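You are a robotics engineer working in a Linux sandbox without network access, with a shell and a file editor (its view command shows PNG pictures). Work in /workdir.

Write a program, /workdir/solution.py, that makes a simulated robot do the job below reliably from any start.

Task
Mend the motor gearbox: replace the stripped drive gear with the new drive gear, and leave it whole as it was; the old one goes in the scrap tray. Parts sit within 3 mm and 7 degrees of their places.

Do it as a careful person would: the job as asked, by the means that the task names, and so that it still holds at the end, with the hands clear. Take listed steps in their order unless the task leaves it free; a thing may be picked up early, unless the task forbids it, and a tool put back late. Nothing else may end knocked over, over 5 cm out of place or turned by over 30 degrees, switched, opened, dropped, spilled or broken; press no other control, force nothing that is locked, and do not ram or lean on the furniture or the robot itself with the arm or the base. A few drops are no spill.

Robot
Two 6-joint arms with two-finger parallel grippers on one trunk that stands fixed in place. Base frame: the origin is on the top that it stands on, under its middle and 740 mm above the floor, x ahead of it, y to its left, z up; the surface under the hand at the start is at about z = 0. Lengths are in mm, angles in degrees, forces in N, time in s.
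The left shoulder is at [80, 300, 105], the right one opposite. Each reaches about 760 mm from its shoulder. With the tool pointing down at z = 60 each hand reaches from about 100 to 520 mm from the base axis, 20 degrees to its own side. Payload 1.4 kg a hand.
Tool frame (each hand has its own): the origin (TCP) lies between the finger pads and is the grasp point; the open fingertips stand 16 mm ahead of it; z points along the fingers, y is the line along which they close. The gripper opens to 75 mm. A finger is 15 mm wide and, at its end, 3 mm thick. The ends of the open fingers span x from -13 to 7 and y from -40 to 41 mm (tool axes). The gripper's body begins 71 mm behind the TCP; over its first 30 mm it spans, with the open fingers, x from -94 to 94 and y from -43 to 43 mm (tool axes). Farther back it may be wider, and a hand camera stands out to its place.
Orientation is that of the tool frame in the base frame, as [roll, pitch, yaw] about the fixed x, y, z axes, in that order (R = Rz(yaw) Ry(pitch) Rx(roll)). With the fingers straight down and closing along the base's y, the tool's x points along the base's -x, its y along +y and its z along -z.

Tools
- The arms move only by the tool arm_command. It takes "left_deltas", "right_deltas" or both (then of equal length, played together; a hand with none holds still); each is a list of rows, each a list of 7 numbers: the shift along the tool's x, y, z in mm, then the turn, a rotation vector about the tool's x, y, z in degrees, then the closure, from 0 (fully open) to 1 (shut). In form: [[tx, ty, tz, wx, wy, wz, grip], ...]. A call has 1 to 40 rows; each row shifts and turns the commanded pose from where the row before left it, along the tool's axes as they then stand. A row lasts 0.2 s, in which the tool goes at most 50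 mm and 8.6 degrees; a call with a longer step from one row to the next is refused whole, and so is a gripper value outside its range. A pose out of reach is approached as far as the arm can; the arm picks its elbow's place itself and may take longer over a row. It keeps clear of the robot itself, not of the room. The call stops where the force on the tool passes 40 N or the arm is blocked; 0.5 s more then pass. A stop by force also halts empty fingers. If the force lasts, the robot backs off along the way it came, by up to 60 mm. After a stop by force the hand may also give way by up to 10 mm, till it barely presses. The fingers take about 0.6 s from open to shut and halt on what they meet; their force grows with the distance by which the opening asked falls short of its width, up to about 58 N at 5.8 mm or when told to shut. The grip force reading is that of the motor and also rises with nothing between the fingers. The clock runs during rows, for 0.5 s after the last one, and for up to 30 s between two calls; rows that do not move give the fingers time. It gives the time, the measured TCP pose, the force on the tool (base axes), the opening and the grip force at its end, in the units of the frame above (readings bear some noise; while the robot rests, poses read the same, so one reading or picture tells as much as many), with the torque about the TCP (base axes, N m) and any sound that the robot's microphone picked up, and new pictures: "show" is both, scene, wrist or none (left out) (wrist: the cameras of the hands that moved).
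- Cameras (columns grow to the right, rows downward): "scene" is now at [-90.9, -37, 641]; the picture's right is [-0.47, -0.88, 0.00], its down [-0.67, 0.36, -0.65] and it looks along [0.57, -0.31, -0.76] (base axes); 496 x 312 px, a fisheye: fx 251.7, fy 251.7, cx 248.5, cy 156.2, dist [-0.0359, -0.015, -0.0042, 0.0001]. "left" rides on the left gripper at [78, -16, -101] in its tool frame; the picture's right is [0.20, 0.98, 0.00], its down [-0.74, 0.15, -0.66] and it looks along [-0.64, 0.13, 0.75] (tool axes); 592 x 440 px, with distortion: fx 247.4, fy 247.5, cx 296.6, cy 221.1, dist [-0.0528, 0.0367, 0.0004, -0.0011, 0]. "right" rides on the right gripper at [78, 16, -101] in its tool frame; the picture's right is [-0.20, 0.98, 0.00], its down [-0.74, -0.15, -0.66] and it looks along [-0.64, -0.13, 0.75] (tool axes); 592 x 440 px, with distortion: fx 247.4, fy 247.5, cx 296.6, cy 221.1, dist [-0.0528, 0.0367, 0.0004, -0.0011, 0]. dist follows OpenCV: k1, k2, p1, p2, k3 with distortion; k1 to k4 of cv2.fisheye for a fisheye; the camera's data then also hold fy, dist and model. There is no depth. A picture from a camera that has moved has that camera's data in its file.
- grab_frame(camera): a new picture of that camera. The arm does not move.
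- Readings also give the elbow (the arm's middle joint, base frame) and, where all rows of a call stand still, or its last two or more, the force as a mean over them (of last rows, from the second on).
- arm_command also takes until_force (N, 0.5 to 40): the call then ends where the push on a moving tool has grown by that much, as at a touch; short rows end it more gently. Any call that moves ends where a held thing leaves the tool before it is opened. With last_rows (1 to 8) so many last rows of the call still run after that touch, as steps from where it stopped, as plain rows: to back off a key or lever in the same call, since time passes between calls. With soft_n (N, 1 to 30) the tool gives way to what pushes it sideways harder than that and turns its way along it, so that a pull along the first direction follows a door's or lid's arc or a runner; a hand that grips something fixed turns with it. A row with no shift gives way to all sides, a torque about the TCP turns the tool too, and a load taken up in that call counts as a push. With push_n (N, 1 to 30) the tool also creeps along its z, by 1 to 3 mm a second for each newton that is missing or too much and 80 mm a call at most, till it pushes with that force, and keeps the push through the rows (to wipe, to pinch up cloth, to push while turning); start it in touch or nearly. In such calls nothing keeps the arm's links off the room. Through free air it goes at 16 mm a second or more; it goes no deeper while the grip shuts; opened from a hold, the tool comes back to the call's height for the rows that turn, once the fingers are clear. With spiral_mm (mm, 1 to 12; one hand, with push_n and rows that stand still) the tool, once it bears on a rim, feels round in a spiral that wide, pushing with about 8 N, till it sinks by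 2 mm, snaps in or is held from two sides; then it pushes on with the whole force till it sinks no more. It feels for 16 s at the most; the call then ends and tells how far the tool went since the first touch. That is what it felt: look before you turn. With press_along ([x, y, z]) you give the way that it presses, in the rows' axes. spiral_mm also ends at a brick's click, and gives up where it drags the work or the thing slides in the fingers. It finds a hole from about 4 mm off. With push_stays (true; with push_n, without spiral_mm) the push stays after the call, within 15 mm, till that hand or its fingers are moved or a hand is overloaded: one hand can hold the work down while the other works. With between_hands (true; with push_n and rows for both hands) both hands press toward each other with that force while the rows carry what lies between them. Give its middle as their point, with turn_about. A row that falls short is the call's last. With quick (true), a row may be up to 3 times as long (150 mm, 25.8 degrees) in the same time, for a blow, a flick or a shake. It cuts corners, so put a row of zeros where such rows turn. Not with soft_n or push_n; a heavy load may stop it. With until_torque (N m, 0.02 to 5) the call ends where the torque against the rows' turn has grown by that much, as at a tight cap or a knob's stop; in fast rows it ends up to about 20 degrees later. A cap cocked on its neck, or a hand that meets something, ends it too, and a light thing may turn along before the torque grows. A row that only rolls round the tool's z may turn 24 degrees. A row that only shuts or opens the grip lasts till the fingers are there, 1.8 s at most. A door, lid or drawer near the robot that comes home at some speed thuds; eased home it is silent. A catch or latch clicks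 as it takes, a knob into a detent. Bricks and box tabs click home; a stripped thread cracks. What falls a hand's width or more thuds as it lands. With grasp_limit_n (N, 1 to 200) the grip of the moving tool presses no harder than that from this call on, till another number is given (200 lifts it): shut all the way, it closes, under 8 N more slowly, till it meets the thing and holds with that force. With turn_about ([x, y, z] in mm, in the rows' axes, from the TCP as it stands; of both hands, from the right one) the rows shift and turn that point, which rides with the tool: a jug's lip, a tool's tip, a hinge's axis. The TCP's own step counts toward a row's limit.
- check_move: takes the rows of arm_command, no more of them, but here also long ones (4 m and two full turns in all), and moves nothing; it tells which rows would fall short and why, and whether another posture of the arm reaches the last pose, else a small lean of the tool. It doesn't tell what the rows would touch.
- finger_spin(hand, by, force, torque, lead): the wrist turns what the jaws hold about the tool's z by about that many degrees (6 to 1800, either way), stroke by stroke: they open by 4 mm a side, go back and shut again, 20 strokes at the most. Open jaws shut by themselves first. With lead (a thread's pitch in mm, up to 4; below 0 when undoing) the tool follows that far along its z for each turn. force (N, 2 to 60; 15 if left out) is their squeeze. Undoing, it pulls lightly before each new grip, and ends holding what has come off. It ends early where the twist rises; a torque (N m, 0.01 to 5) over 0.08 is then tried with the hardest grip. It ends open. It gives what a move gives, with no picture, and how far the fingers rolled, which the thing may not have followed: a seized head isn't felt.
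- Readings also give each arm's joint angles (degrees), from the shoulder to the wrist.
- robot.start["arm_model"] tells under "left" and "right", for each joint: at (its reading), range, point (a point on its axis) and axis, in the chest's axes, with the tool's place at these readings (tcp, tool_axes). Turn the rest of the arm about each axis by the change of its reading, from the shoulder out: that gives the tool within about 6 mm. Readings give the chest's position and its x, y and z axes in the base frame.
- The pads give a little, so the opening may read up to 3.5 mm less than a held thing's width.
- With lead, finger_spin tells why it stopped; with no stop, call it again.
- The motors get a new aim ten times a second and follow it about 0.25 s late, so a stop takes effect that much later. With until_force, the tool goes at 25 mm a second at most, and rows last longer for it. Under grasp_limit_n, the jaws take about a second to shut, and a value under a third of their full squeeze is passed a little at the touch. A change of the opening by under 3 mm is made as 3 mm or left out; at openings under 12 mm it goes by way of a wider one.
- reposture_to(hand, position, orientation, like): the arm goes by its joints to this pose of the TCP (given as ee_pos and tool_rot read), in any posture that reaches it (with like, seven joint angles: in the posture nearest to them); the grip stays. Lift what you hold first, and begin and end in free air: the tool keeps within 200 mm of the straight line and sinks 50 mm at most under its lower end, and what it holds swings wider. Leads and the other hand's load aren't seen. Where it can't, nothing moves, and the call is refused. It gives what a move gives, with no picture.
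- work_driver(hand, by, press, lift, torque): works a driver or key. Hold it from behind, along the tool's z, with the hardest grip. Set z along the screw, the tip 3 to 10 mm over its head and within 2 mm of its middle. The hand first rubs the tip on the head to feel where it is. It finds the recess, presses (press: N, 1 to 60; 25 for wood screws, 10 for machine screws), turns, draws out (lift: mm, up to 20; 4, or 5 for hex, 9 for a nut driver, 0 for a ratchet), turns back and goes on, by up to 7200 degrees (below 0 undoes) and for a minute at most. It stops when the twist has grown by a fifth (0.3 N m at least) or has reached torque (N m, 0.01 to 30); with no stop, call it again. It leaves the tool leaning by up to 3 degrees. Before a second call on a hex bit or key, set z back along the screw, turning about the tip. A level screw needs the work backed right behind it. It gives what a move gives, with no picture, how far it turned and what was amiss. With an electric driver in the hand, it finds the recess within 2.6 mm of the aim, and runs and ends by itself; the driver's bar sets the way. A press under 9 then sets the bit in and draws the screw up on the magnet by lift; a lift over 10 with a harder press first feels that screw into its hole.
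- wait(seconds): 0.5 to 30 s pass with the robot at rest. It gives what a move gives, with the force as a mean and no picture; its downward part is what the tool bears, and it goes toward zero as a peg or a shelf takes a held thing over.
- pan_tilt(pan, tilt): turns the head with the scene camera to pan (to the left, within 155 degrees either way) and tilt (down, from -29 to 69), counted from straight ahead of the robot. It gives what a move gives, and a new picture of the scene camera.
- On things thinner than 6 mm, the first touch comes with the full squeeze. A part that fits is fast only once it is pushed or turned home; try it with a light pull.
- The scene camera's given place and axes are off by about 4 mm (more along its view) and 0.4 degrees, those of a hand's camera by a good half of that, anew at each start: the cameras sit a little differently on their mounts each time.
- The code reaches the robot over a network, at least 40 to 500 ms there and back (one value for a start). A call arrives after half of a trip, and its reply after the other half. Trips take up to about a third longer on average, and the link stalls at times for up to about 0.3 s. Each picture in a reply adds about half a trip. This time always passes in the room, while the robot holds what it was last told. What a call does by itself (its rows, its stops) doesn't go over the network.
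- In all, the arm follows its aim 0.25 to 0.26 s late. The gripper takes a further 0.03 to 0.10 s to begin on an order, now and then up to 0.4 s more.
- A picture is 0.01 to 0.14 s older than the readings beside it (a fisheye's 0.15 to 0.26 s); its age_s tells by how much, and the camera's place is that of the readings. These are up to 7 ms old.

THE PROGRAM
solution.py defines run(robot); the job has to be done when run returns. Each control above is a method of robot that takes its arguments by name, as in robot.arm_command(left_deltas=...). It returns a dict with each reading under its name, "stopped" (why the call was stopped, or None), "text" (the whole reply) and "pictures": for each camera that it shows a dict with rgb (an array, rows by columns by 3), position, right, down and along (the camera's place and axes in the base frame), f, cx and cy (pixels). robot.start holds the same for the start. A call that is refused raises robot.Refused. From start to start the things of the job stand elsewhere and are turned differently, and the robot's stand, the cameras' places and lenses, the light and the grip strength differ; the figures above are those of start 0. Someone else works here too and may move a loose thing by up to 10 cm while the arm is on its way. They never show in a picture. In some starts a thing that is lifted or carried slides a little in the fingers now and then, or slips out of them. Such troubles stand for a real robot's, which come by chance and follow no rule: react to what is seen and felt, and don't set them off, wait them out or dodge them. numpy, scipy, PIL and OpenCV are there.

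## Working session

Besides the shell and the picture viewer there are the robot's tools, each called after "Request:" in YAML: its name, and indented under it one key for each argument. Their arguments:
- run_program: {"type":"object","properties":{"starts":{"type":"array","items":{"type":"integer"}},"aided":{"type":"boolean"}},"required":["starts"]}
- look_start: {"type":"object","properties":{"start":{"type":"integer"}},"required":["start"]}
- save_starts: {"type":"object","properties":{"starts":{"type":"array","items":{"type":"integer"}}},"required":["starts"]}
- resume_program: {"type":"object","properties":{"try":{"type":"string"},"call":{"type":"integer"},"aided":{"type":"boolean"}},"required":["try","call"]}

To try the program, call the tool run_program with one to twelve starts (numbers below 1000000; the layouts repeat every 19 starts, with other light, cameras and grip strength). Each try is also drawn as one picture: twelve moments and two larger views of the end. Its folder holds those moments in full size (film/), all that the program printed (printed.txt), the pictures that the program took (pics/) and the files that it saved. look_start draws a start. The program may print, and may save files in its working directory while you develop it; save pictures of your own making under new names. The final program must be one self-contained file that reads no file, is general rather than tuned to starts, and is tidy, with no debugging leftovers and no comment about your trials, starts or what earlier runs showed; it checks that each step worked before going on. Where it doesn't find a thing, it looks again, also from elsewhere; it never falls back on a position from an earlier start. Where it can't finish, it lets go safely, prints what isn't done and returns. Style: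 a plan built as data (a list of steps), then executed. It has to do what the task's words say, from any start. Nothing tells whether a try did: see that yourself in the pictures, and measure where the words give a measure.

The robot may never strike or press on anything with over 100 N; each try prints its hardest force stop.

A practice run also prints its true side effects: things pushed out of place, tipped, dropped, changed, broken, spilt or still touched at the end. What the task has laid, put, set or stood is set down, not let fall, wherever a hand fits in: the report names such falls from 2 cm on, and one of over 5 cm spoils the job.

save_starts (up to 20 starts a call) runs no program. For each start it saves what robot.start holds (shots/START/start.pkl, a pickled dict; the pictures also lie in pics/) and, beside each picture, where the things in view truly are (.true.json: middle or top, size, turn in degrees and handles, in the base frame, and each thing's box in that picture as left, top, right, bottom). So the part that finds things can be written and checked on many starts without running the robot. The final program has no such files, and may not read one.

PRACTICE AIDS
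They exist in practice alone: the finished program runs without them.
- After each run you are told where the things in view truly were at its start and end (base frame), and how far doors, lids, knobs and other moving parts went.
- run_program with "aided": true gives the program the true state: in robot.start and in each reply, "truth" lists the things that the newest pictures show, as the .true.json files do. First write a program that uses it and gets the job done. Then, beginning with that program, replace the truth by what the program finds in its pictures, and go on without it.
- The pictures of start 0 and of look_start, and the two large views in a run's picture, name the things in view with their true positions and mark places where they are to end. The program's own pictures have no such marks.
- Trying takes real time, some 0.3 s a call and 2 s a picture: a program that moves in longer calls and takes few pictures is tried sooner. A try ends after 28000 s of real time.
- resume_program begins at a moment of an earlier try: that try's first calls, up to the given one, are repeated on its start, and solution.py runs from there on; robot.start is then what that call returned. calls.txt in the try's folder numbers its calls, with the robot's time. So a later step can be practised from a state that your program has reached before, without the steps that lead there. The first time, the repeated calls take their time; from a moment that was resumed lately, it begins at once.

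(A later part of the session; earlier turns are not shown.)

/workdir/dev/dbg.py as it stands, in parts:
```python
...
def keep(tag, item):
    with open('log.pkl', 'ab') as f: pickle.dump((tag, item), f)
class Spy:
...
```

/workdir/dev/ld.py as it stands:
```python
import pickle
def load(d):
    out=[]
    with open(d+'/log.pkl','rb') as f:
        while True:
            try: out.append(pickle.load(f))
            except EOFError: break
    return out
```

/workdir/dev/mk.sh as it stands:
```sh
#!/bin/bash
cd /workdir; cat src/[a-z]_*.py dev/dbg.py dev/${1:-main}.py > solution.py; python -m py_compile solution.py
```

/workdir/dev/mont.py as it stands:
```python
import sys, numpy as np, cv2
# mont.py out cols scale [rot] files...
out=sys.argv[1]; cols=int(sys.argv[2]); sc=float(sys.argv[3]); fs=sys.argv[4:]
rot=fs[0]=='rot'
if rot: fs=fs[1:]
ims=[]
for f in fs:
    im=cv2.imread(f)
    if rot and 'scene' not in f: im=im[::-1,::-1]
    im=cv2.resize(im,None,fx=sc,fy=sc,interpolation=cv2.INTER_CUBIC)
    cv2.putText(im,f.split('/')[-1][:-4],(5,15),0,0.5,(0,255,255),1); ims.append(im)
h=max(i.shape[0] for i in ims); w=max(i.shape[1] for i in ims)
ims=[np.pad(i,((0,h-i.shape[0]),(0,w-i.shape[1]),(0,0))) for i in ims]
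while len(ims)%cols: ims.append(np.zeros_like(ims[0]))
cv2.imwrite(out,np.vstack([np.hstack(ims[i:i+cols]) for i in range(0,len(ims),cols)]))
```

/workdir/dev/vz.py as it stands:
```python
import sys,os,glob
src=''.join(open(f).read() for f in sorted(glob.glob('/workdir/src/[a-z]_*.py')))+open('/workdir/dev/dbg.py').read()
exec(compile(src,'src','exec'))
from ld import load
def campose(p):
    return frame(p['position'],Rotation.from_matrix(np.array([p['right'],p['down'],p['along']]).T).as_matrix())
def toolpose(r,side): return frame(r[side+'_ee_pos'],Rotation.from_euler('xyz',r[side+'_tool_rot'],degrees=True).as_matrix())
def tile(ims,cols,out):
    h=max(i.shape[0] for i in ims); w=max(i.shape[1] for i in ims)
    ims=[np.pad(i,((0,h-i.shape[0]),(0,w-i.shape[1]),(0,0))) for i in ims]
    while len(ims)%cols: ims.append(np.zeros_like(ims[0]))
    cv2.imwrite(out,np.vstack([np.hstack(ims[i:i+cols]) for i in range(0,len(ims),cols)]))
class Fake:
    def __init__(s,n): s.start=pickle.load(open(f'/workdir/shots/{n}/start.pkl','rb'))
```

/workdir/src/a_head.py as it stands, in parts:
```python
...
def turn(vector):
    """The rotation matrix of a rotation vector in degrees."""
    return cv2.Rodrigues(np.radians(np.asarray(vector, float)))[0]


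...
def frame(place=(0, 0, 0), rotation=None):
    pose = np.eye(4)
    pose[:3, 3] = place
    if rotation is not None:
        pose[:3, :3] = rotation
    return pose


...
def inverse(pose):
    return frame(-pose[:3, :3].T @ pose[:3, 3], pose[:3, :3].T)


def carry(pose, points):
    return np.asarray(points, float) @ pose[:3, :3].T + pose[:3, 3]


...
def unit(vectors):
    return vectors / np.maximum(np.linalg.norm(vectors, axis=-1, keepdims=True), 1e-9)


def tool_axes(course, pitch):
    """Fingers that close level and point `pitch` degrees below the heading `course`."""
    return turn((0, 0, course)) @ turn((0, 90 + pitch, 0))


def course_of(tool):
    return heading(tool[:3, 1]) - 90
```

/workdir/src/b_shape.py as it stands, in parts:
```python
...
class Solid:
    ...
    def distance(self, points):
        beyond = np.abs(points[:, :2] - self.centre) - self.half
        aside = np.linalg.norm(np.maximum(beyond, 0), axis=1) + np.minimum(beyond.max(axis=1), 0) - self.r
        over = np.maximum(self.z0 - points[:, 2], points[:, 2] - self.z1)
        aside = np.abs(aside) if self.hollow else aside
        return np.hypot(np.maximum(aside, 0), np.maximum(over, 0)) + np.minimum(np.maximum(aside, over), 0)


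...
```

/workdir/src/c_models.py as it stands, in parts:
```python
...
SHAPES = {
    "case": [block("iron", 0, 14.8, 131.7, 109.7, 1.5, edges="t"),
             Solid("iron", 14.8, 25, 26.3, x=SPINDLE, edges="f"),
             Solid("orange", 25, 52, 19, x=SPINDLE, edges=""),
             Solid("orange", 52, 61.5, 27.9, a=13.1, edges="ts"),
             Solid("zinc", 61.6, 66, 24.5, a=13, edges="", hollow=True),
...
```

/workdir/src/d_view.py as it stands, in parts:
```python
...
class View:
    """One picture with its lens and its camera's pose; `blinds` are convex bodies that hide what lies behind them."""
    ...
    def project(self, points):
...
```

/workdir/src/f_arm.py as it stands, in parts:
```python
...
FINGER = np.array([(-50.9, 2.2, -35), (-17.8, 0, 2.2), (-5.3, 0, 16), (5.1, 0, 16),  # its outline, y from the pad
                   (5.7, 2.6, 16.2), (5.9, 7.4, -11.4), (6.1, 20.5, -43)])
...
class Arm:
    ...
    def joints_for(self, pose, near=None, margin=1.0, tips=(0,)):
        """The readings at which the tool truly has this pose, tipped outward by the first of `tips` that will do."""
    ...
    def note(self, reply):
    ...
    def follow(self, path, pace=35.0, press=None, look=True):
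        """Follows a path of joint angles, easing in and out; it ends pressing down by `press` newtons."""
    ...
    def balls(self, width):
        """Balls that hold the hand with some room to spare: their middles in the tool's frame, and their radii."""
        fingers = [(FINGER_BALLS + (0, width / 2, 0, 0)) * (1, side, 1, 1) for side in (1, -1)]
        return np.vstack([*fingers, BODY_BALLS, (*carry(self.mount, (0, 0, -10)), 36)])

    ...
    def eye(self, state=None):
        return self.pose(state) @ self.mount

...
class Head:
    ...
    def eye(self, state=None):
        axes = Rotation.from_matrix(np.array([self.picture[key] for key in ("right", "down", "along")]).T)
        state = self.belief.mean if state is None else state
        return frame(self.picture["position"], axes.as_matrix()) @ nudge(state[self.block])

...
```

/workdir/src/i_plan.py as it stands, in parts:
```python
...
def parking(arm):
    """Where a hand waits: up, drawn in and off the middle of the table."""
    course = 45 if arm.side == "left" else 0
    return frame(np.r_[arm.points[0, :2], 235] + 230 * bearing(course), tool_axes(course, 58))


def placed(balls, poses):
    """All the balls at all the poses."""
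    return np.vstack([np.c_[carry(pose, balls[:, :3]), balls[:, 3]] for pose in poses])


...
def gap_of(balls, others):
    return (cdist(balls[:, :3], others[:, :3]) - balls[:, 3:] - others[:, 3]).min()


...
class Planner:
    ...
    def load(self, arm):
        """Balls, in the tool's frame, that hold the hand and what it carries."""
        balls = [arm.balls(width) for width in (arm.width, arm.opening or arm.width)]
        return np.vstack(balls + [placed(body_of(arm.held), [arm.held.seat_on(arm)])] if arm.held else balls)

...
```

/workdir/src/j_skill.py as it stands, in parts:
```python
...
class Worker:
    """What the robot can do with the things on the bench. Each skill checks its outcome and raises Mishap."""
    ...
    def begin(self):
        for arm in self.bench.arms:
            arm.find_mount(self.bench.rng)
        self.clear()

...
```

View /tmp/m.png

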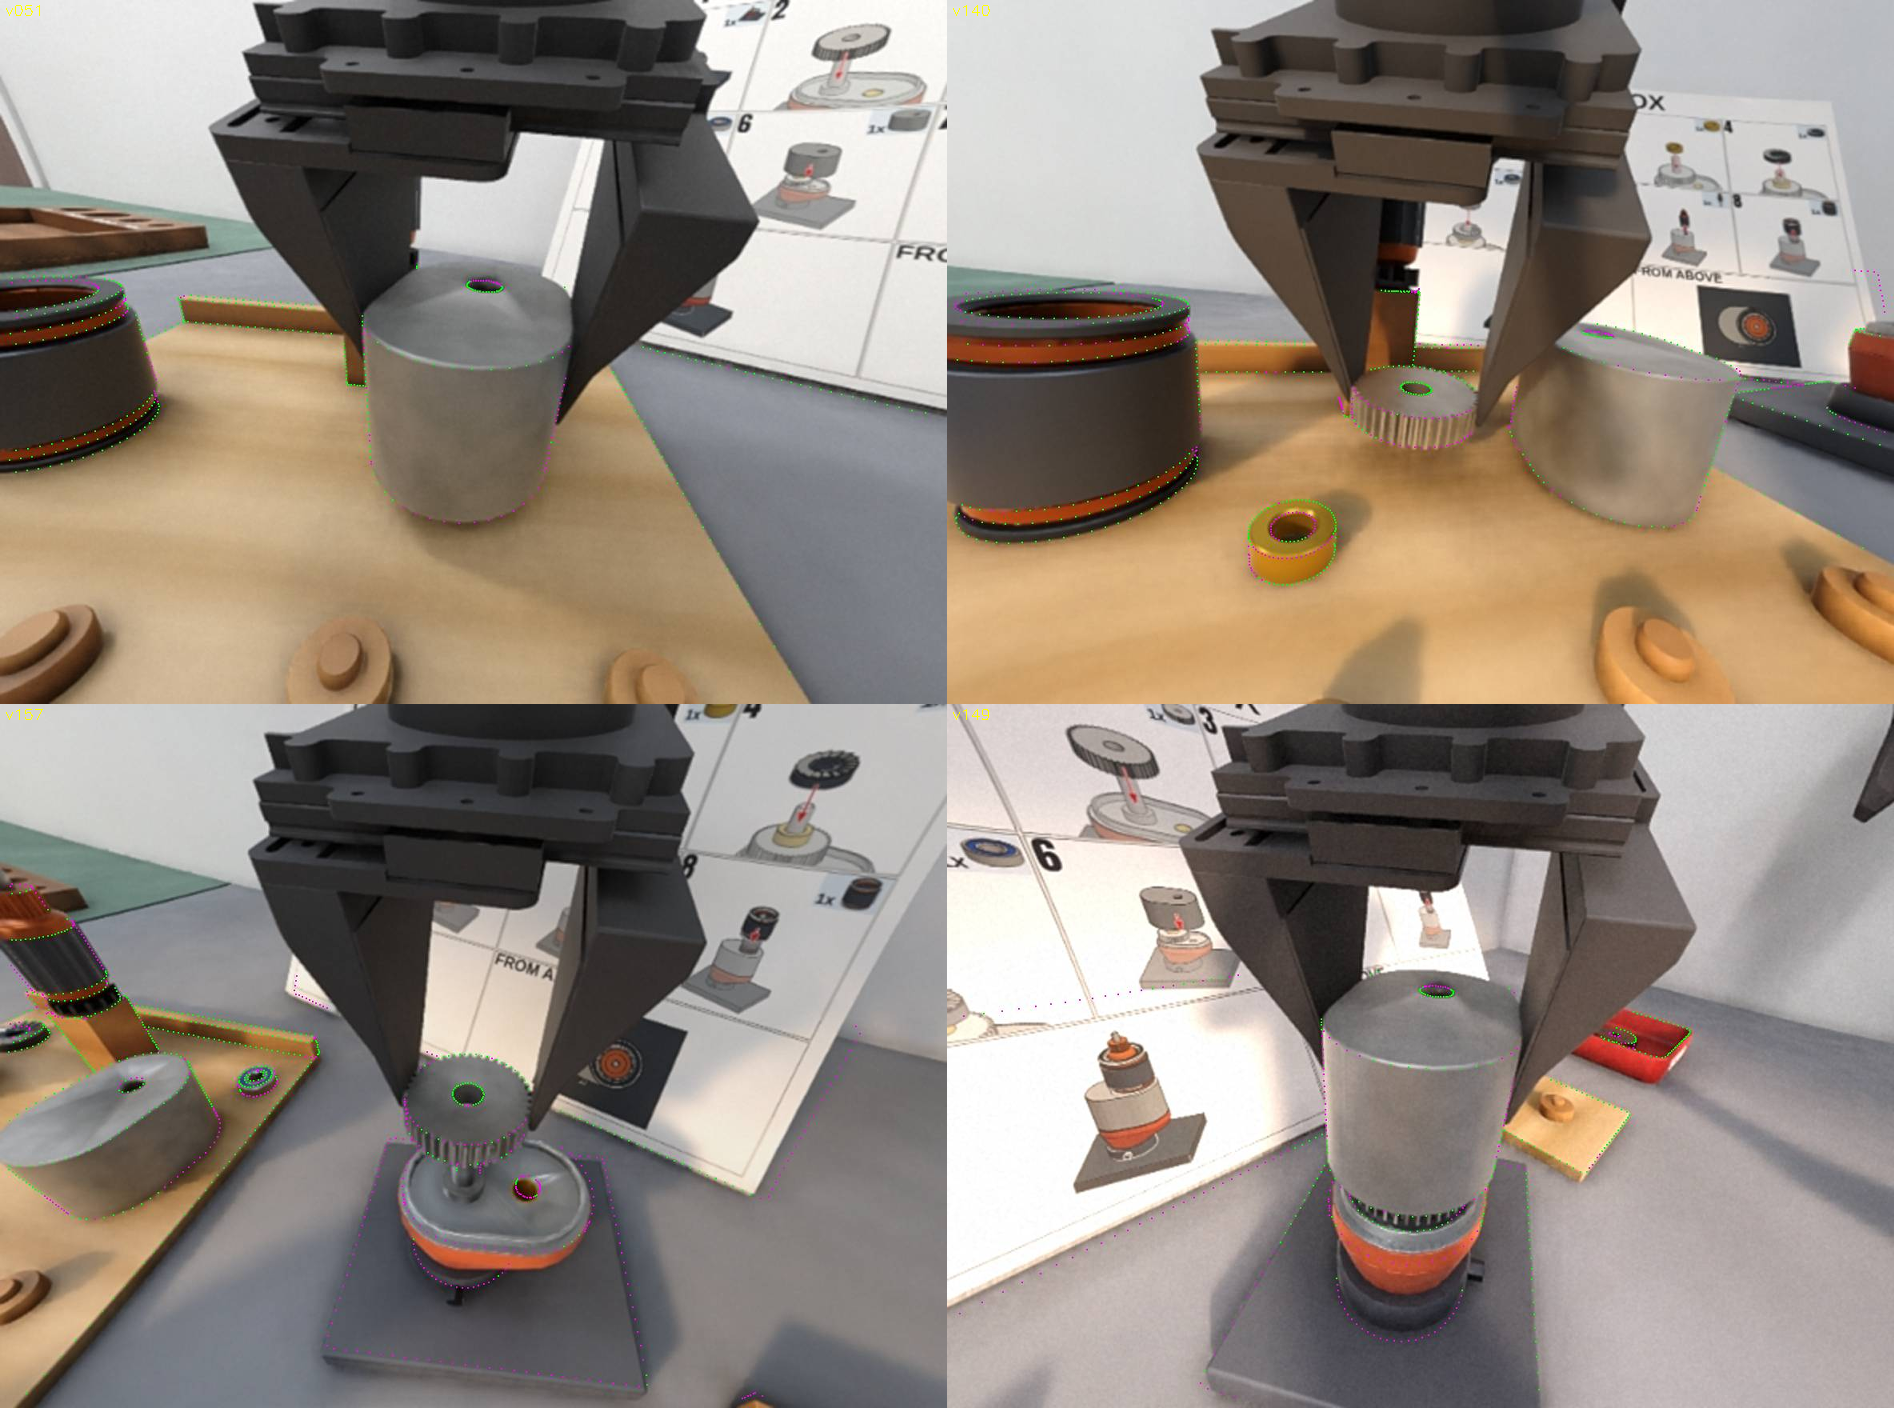

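```bash
cd /workdir/dev && cat > t.py <<'EOF'
from vz import *
def logs(run):
    out=[]
    with open(f'/workdir/runs/{run}/log.pkl','rb') as f:
        while True:
            try: out.append(pickle.load(f))
            except EOFError: return out
for run,n,st in (('012_start7',49,7),('012_start7',51,7),('012_start1',138,1),('012_start1',140,1)):
    L=[d for t,d in logs(run) if t=='look' and d['n']==n][-1]
    W=Worker(Fake(st)); arm=W.bench.arms[0]
    tool=L['eye']@inverse(L['mount']); balls=placed(arm.balls(L['width']),[tool])
    print(run,n,'tool',tool[:3,3].round(),'pitch',np.degrees(np.arcsin(-tool[2,2])).round(),'course',course_of(tool))
    for name in ('armature','rest','coil'):
        pose=L['things'][name][0]; loc=carry(inverse(pose),balls[:,:3])
        g=np.array([s.distance(loc)-balls[:,3] for s in SHAPES[name]]); i,j=np.unravel_index(g.argmin(),g.shape)
        print('  ',name,g.min().round(1),'solid',i,'ball',arm.balls(L['width'])[j], 'top in tool',carry(inverse(tool)@pose,(0,0,SHAPES[name][-1].z1)).round(), 'truth',L['truth']['armature']['centre'],L['truth']['armature']['tilt'], pose[:3,3].round())
EOF
python t.py; cd ../runs/012_start7; ls film; grep -n "#4[6-9] " -A1 notes.txt | cut -c1-220
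```

```text
012_start7 49 tool [314. 363.  54.] pitch 66.0 course 14.01068713279075
   armature 10.7 solid 6 ball [-56.    34.75 -56.    17.  ] top in tool [-97.  57. -59.] truth [364.0, 433.0, 81.0] 4 [362. 434.  11.]
   rest 28.0 solid 0 ball [-28.    30.75 -14.     8.  ] top in tool [-63.  56.  17.] truth [364.0, 433.0, 81.0] 4 [362. 434.   0.]
   coil 77.6 solid 5 ball [ -4.    37.75 -35.    16.  ] top in tool [  8. 153. -10.] truth [364.0, 433.0, 81.0] 4 [265. 509.   9.]
012_start7 51 tool [314. 364.  53.] pitch 65.0 course 13.84835199673769
   armature 10.3 solid 6 ball [-56.    34.75 -56.    17.  ] top in tool [-96.  57. -59.] truth [365.0, 433.0, 81.0] 4 [362. 434.  11.]
   rest 26.9 solid 0 ball [-28.    30.75 -14.     8.  ] top in tool [-62.  56.  17.] truth [365.0, 433.0, 81.0] 4 [362. 434.   0.]
   coil 76.9 solid 5 ball [ -4.    37.75 -35.    16.  ] top in tool [ 10. 152. -11.] truth [365.0, 433.0, 81.0] 4 [265. 509.   9.]
012_start1 138 tool [304. 388.  44.] pitch 56.0 course -10.872203558592346
   armature 4.4 solid 5 ball [-56.   27.9 -56.   17. ] top in tool [-101.   29.  -56.] truth [364.0, 407.0, 81.0] 3 [360. 405.  11.]
   rest 13.5 solid 0 ball [-28.   23.9 -14.    8. ] top in tool [-54.  28.  13.] truth [364.0, 407.0, 81.0] 3 [360. 405.  -0.]
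   coil 20.9 solid 5 ball [ -4.   30.9 -35.   16. ] top in tool [ 20.  87. -32.] truth [364.0, 407.0, 81.0] 3 [287. 480.   9.]
012_start1 140 tool [305. 388.  44.] pitch 56.0 course -10.864605819692187
   armature 3.6 solid 5 ball [-56.   27.9 -56.   17. ] top in tool [-101.   29.  -57.] truth [364.0, 406.0, 81.0] 4 [360. 405.  11.]
   rest 12.8 solid 0 ball [-28.   23.9 -14.    8. ] top in tool [-53.  28.  12.] truth [364.0, 406.0, 81.0] 4 [360. 405.   0.]
   coil 21.1 solid 5 ball [ -4.   30.9 -35.   16. ] top in tool [ 21.  87. -32.] truth [364.0, 406.0, 81.0] 4 [287. 480.   9.]
00_0s.png
01_20s.png
02_64s.png
03_91s.png
04_152s.png
05_232s.png
06_342s.png
07_489s.png
08_677s.png
09_800s.png
10_942s.png
11_1064s.png
169:  #46 arm_command 9 {'show': 'wrist'} t 204.3 left [236.2, 164.6, 140.3] F [-0.2, -0.8, -2.4] w 55.5 55.9  
170-LOOK 46 left 4.6s case 0.59 cover 0.61 ratchet 0.76 old gear 0.26 new gear 0.84 spares 0.97 moved [ 0.  -0.8 -0.2 -0.  -0.1 -0.1] held [ 0.9  0.2  0.2  0.1 -0.6 -0. ] ERR case[-1.1  0.5  0. ] t0/0.0 cover[-1.3  0.5 -
--
173:  #47 arm_command 40 {} t 219.4 left [307.8, 357.4, 131.3] F [0.8, 0.2, -0.5] w 55.5 55.9  
174:  #48 arm_command 6 {'show': 'wrist'} t 221.3 left [306.4, 357.9, 84.3] F [0.6, -0.6, -0.9] w 55.5 55.7  
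175-LOOK 48 left 1.5s cover 0.82 coil 0.77 board 0.99 rest 1.00 moved [ 0.1 -0.3  0.  -0.  -0.  -0.1] held [ 1.   0.2  0.2 -0.  -0.7 -0.1] ERR cover[-0.2  0.8 -0.4] t1/0.6 board[-0.9  1.4 -0. ] t0/0.0
--
177:  #49 arm_command 7 {'show': 'wrist'} t 225.1 left [316.5, 362.2, 48.7] F [-1.1, -1.1, 3.2] w 55.5 56.1  
178-LOOK 49 left 1.7s cover 0.54 coil 0.81 board 1.00 rest 1.00 moved [-0.1  0.4  0.6  0.  -0.1  0.2] held [ 0.7  0.1  0.2 -0.1 -0.6 -0.1] ERR cover[-0.6  0.5  0.3] t3/2.8 board[-0.9  1.4 -0. ] t0/0.0
```

```bash
cd /workdir/dev && tail -30 h1.py | cut -c1-240; ls ../runs | awk -F_ '{print $1}' | uniq -c; for r in ../runs/*; do if cmp -s <(tail -5 $r/solution.py) <(tail -5 h1.py); then echo $r; ls $r | head -30; fi; done
```

```text
def run(robot):
    R = Spy(robot); W = Worker(R); L, Rr = W.bench.arms
    for a in (L, Rr): W.park(a)
    def jgo(a, pose):
        end = a.joints_for(pose); print(a.side, 'joints', end)
        a.follow(np.linspace(a.joints, end, 60), look=False)
    def axes(z, x):
        z = unit(np.array(z, float)); x = unit(np.array(x, float) - z * (z @ x)); return np.c_[x, np.cross(z, x), z]
    P = np.array((380, 0, 340.))
    for zl, xl, zr, xr, wl, wr in (((0, -1, 0), (0, 0, -1), (0, 1, 0), (0, 0, -1), 56, 74), ((0, -1, 0), (0, 0, -1), (0, 1, 0), (-1, 0, 0), 32, 50), ((0.6, -0.8, 0), (0, 0, -1), (0.6, 0.8, 0), (0, 0, -1), 34, 52)):
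        L.opening, Rr.opening = wl, wr
        Al, Ar = axes(zl, xl), axes(zr, xr)
        try:
            jgo(Rr, frame(P - Ar[:, 2] * 80, Ar)); jgo(L, frame(P - Al[:, 2] * 14, Al))
            print(L.reading[:3, 3], Rr.reading[:3, 3])
            print(R.check_move(right_deltas=[[0, 0, 8, 0, 0, 0, 1 - wr / 75]] * 12)['text'])
            R.pan_tilt(pan=5.0, tilt=45.0); R.grab_frame(camera='right')
        except Mishap as m: print(m)
      1 002
      1 003
      3 004
      1 005
      1 006
      1 007
      2 008
     12 009
      1 010
     12 011
      8 012
../runs/010_start2
calls.txt
film
film.png
notes.txt
pics
printed.txt
solution.py
```

```bash
cd /workdir/runs/010_start2; ls pics; cat printed.txt | cut -c1-200 | head -40; python ../../dev/mont.py /tmp/m.png 3 1.1 pics/*right.png pics/*scene.png
```

```text
000_left.json
000_left.png
000_right.json
000_right.png
000_scene.json
000_scene.png
009_scene.json
009_scene.png
010_right.json
010_right.png
015_scene.json
015_scene.png
016_right.json
016_right.png
021_scene.json
021_scene.png
022_right.json
022_right.png
right joints [  9.5   -4.61 104.82 -10.22   9.5    0.02]
left joints [ 20.53  -0.89 101.27 -10.36  20.54  -0.02]
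[379.5  14.6 337.7] [380.7 -79.6 336.8]
every row is in reach
right joints [  8.37   5.07 105.11 -20.2    8.37  90.02]
left joints [ 20.53  -0.89 101.27 -10.36  20.54  -0.02]
[380.6  14.1 342.6] [379.3 -80.4 342.4]
every row is in reach
right joints [ 30.84 -31.91 123.14  -1.22  67.71   0.  ]
left joints [ 36.36 -18.01 115.45  -7.44  73.23  -0.  ]
[370.7  10.2 342.2] [332.6 -63.6 341. ]
every row is in reach
```

View /tmp/m.png

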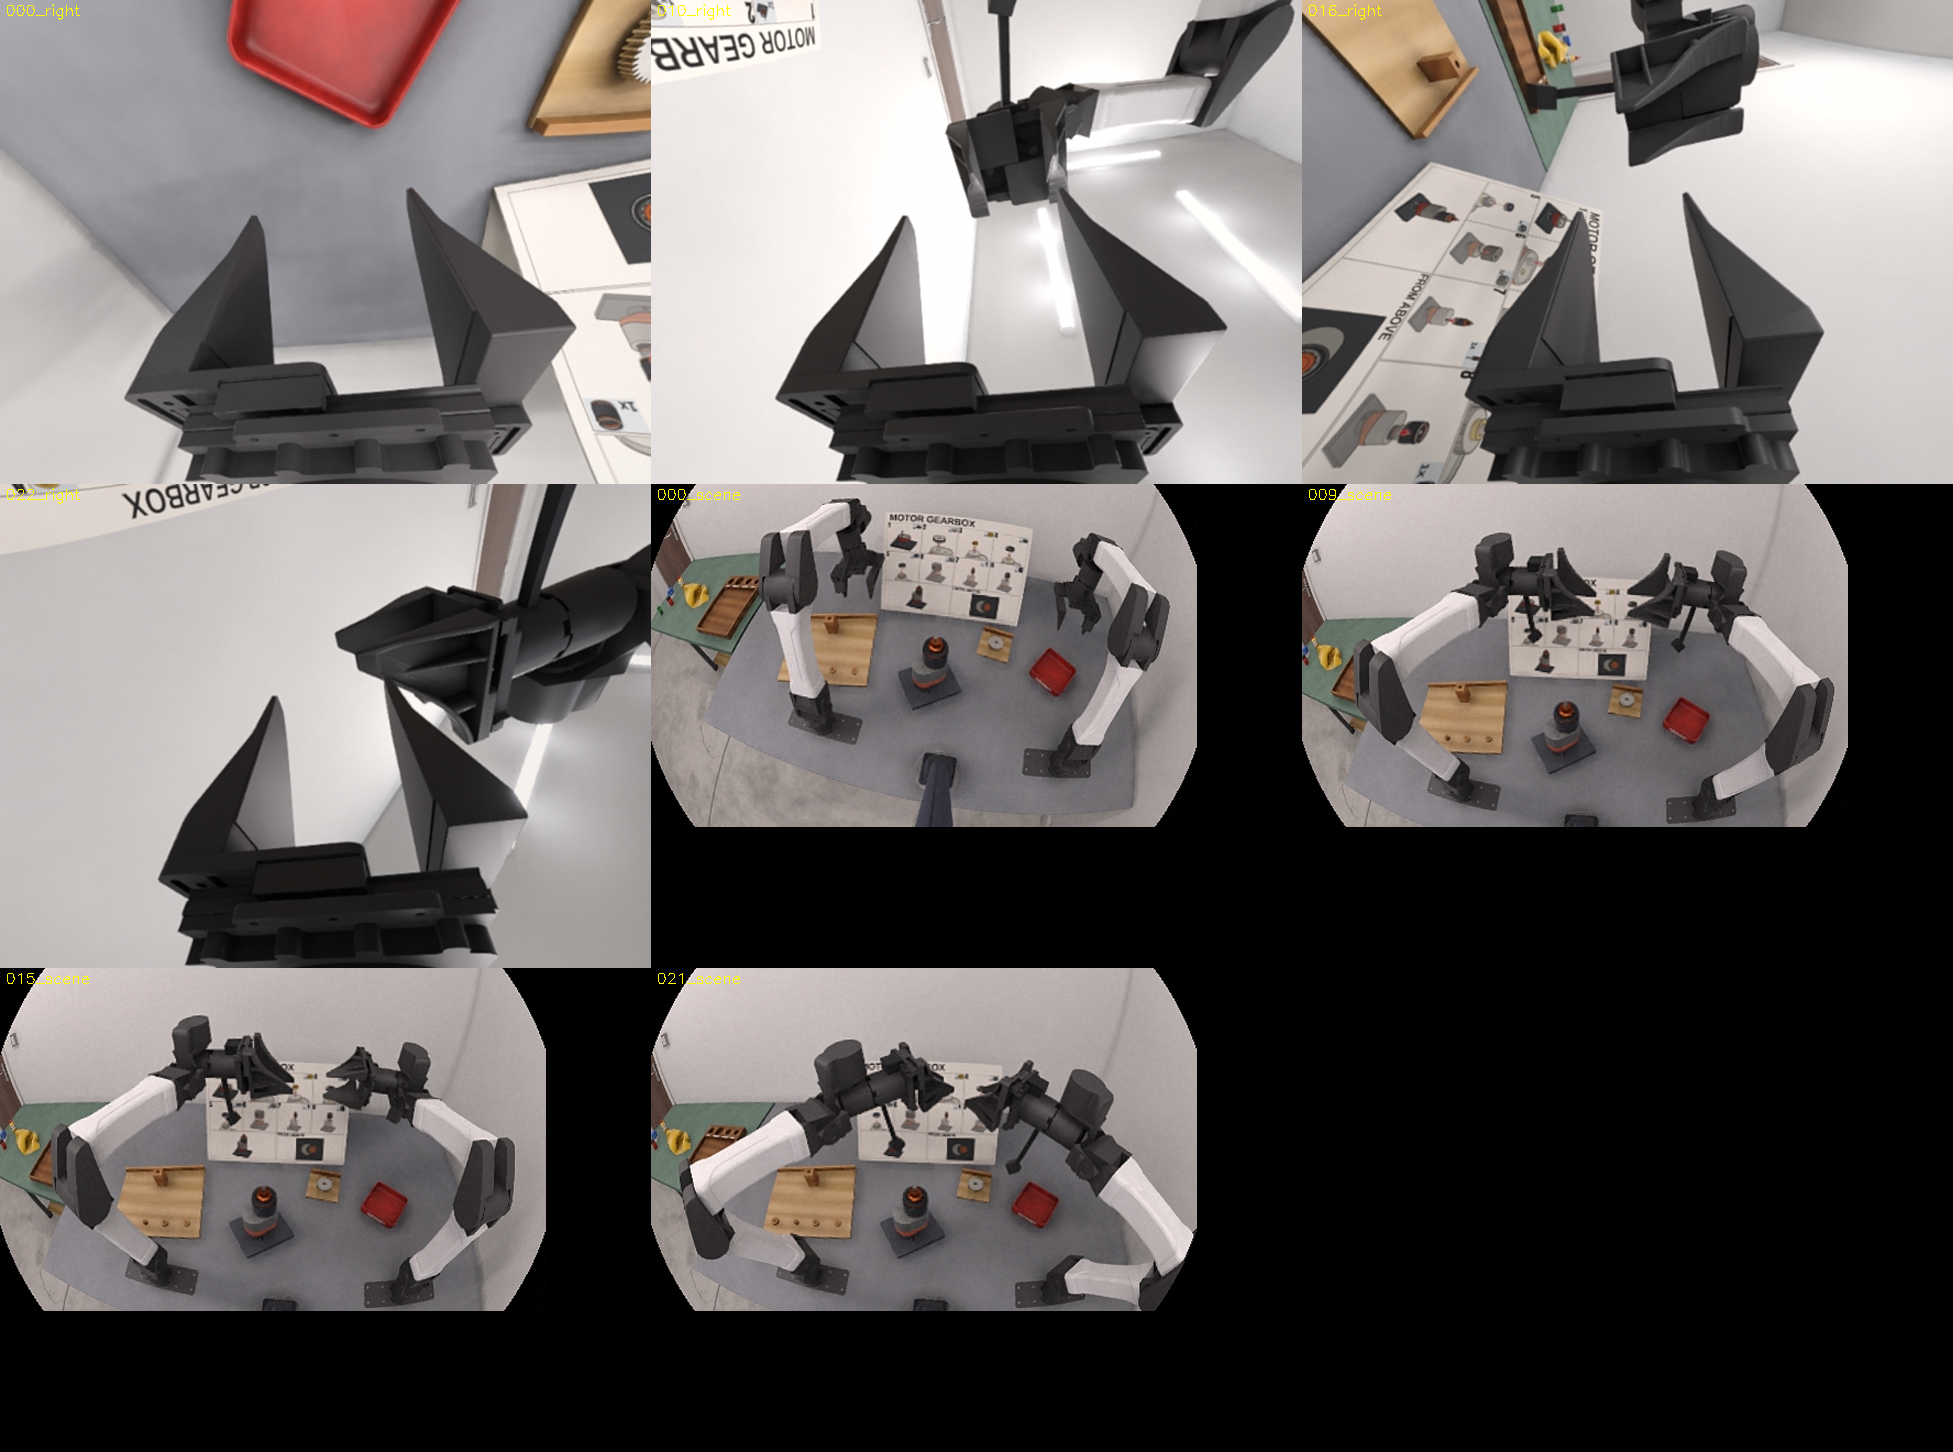

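```bash
cd /workdir/dev && cat > h2.py <<'EOF'
def run(robot):
    R = Spy(robot); W = Worker(R); L, Rr = W.bench.arms; W.begin(); rng = np.random.default_rng(0)
    def jgo(a, pose, look=False):
        end = a.joints_for(pose); a.follow(np.linspace(a.joints, end, 60), look=look)
    k = 0
    for course, pitch, width in ((-20, 60, 56), (20, 60, 56), (-90, 60, 56), (-90, 25, 20), (-30, 40, 74)):
        L.opening = width; goal = frame((320, 90, 260), tool_axes(course, pitch))
        if L.joints_for(goal) is None: print('no', course); continue
        jgo(L, goal); c = carry(goal, (-40, 0, -60)); want = goal[:3, 1] if course != -90 else -goal[:3, 2] * 0.3 + goal[:3, 0]
        best = None
        for _ in range(600):
            d = unit(want + rng.normal(0, 0.15, 3)); x = unit(np.cross(d, rng.normal(0, 1, 3))); cam = frame(c - d * 220, np.c_[x, np.cross(d, x), d]) @ frame(rotation=turn((-14, 0, 0)))
            tool = cam @ inverse(Rr.mount); j = Rr.joints_for(tool, margin=4)
            if j is None or tool[2, 3] < 220 or placed(Rr.balls(75), [tool])[:, 2].min() < 215 or tool[0, 3] > 420: continue
            if gap_of(placed(Rr.balls(75), [tool]), placed(L.balls(75), [goal])) < 25: continue
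            cost = np.abs(j - Rr.joints).sum() / 600 - d @ unit(want) * 5
            if best is None or cost < best[0]: best = cost, tool
        if best is None: print('none', course); continue
        Rr.opening = 75
        try:
            jgo(Rr, best[1], True); L.note(R.last)
            keep('hand', dict(pic=Rr.picture, eye=Rr.eye(), tool=L.pose(), width=L.width, mount=L.mount))
            jgo(Rr, parking(Rr))
        except Mishap as m: print(m)
EOF
./mk.sh h2
```

```text
(no output)
```

Request:
run_program:
  starts: [2]
  aided: true

```text
start 2: the program ran to its end; ended at 60 s after 11 calls; force stops 0; side effects: none; picture: runs/013_start2/film.png
truly, at the start (base frame, mm): drill gear case middle [225.0, 62.0, 51.0], turned -57.0 degrees; drive gear middle [372.0, -99.0, 22.0], turned -99.0 degrees; armature middle [232.0, 51.0, 125.0], turned -57.0 degrees; field coil middle [232.0, 51.0, 136.0], turned -57.0 degrees; gear cover middle [225.0, 62.0, 86.0], turned -57.0 degrees; scrap top [316.0, -274.0, 4.0], turned -126.0 degrees; scrap tray middle [316.0, -274.0, 14.0], turned -126.0 degrees; strip-down board middle [273.0, 369.0, 33.0], turned -81.0 degrees; spares board middle [377.0, -100.0, 13.0], turned -99.0 degrees; gearbox leaflet middle [552.0, 49.0, 133.0], turned -87.0 degrees
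truly, at the end (base frame, mm): drill gear case middle [225.0, 62.0, 51.0], turned -57.0 degrees; drive gear middle [372.0, -99.0, 22.0], turned -99.0 degrees; armature middle [232.0, 51.0, 125.0], turned -57.0 degrees; field coil middle [232.0, 51.0, 136.0], turned -57.0 degrees; gear cover middle [225.0, 62.0, 86.0], turned -57.0 degrees; scrap top [316.0, -274.0, 4.0], turned -126.0 degrees; scrap tray middle [316.0, -274.0, 14.0], turned -126.0 degrees; gearbox leaflet middle [552.0, 49.0, 133.0], turned -87.0 degrees; spares board middle [377.0, -100.0, 13.0], turned -99.0 degrees; strip-down board middle [273.0, 369.0, 33.0], turned -81.0 degrees
no 20
no -90
```

```bash
cd /workdir/dev && cat >> vz.py <<'EOF'
def logs(run):
    out=[]
    with open(f'/workdir/runs/{run}/log.pkl','rb') as f:
        while True:
            try: out.append(pickle.load(f))
            except EOFError: return out
EOF
cat > hv.py <<'EOF'
from vz import *
W=Worker(Fake(2)); arm=W.bench.arms[0]; ims=[]
for t,d in logs('013_start2'):
    if t!='hand': continue
    v=View(d['pic'],d['eye']); T=inverse(d['eye'])@d['tool']; sc=2
    im=cv2.resize(np.ascontiguousarray(d['pic']['rgb'][:,:,::-1]),None,fx=sc,fy=sc,interpolation=cv2.INTER_CUBIC); im=(255*(im/255.)**0.6).astype(np.uint8)
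    P=lambda p:np.round((v.project(carry(T,p))+0.5)*sc-0.5).astype(int)
    if len(sys.argv)>1:
      for b in arm.balls(d['width']):
        c=carry(T,b[:3]); cv2.circle(im,tuple(P(b[:3]).tolist()),int(b[3]/np.linalg.norm(c)*v.focal[0]*sc),(0,200,0),1)
    else:
      y=-d['width']/2
      for x in range(-100,21,20): cv2.polylines(im,[P([(x,y,z) for z in range(-80,17,4)])],False,(0,200,255),1)
      for z in range(-80,17,16): cv2.polylines(im,[P([(x,y,z) for x in range(-100,21,4)])],False,(0,200,255),1)
    for s in (1,-1): cv2.polylines(im,[P((FINGER+(0,d['width']/2,0))*(1,s,1))],False,(0,0,255),1)
    ims.append(im[:640]); print(inverse(T)[:3,3].round())
tile(ims,2,'/tmp/m.png')
EOF
python hv.py
```

```text
[ -39. -219.  -56.]
[-252.    4.    0.]
[ -34. -219.  -59.]
```

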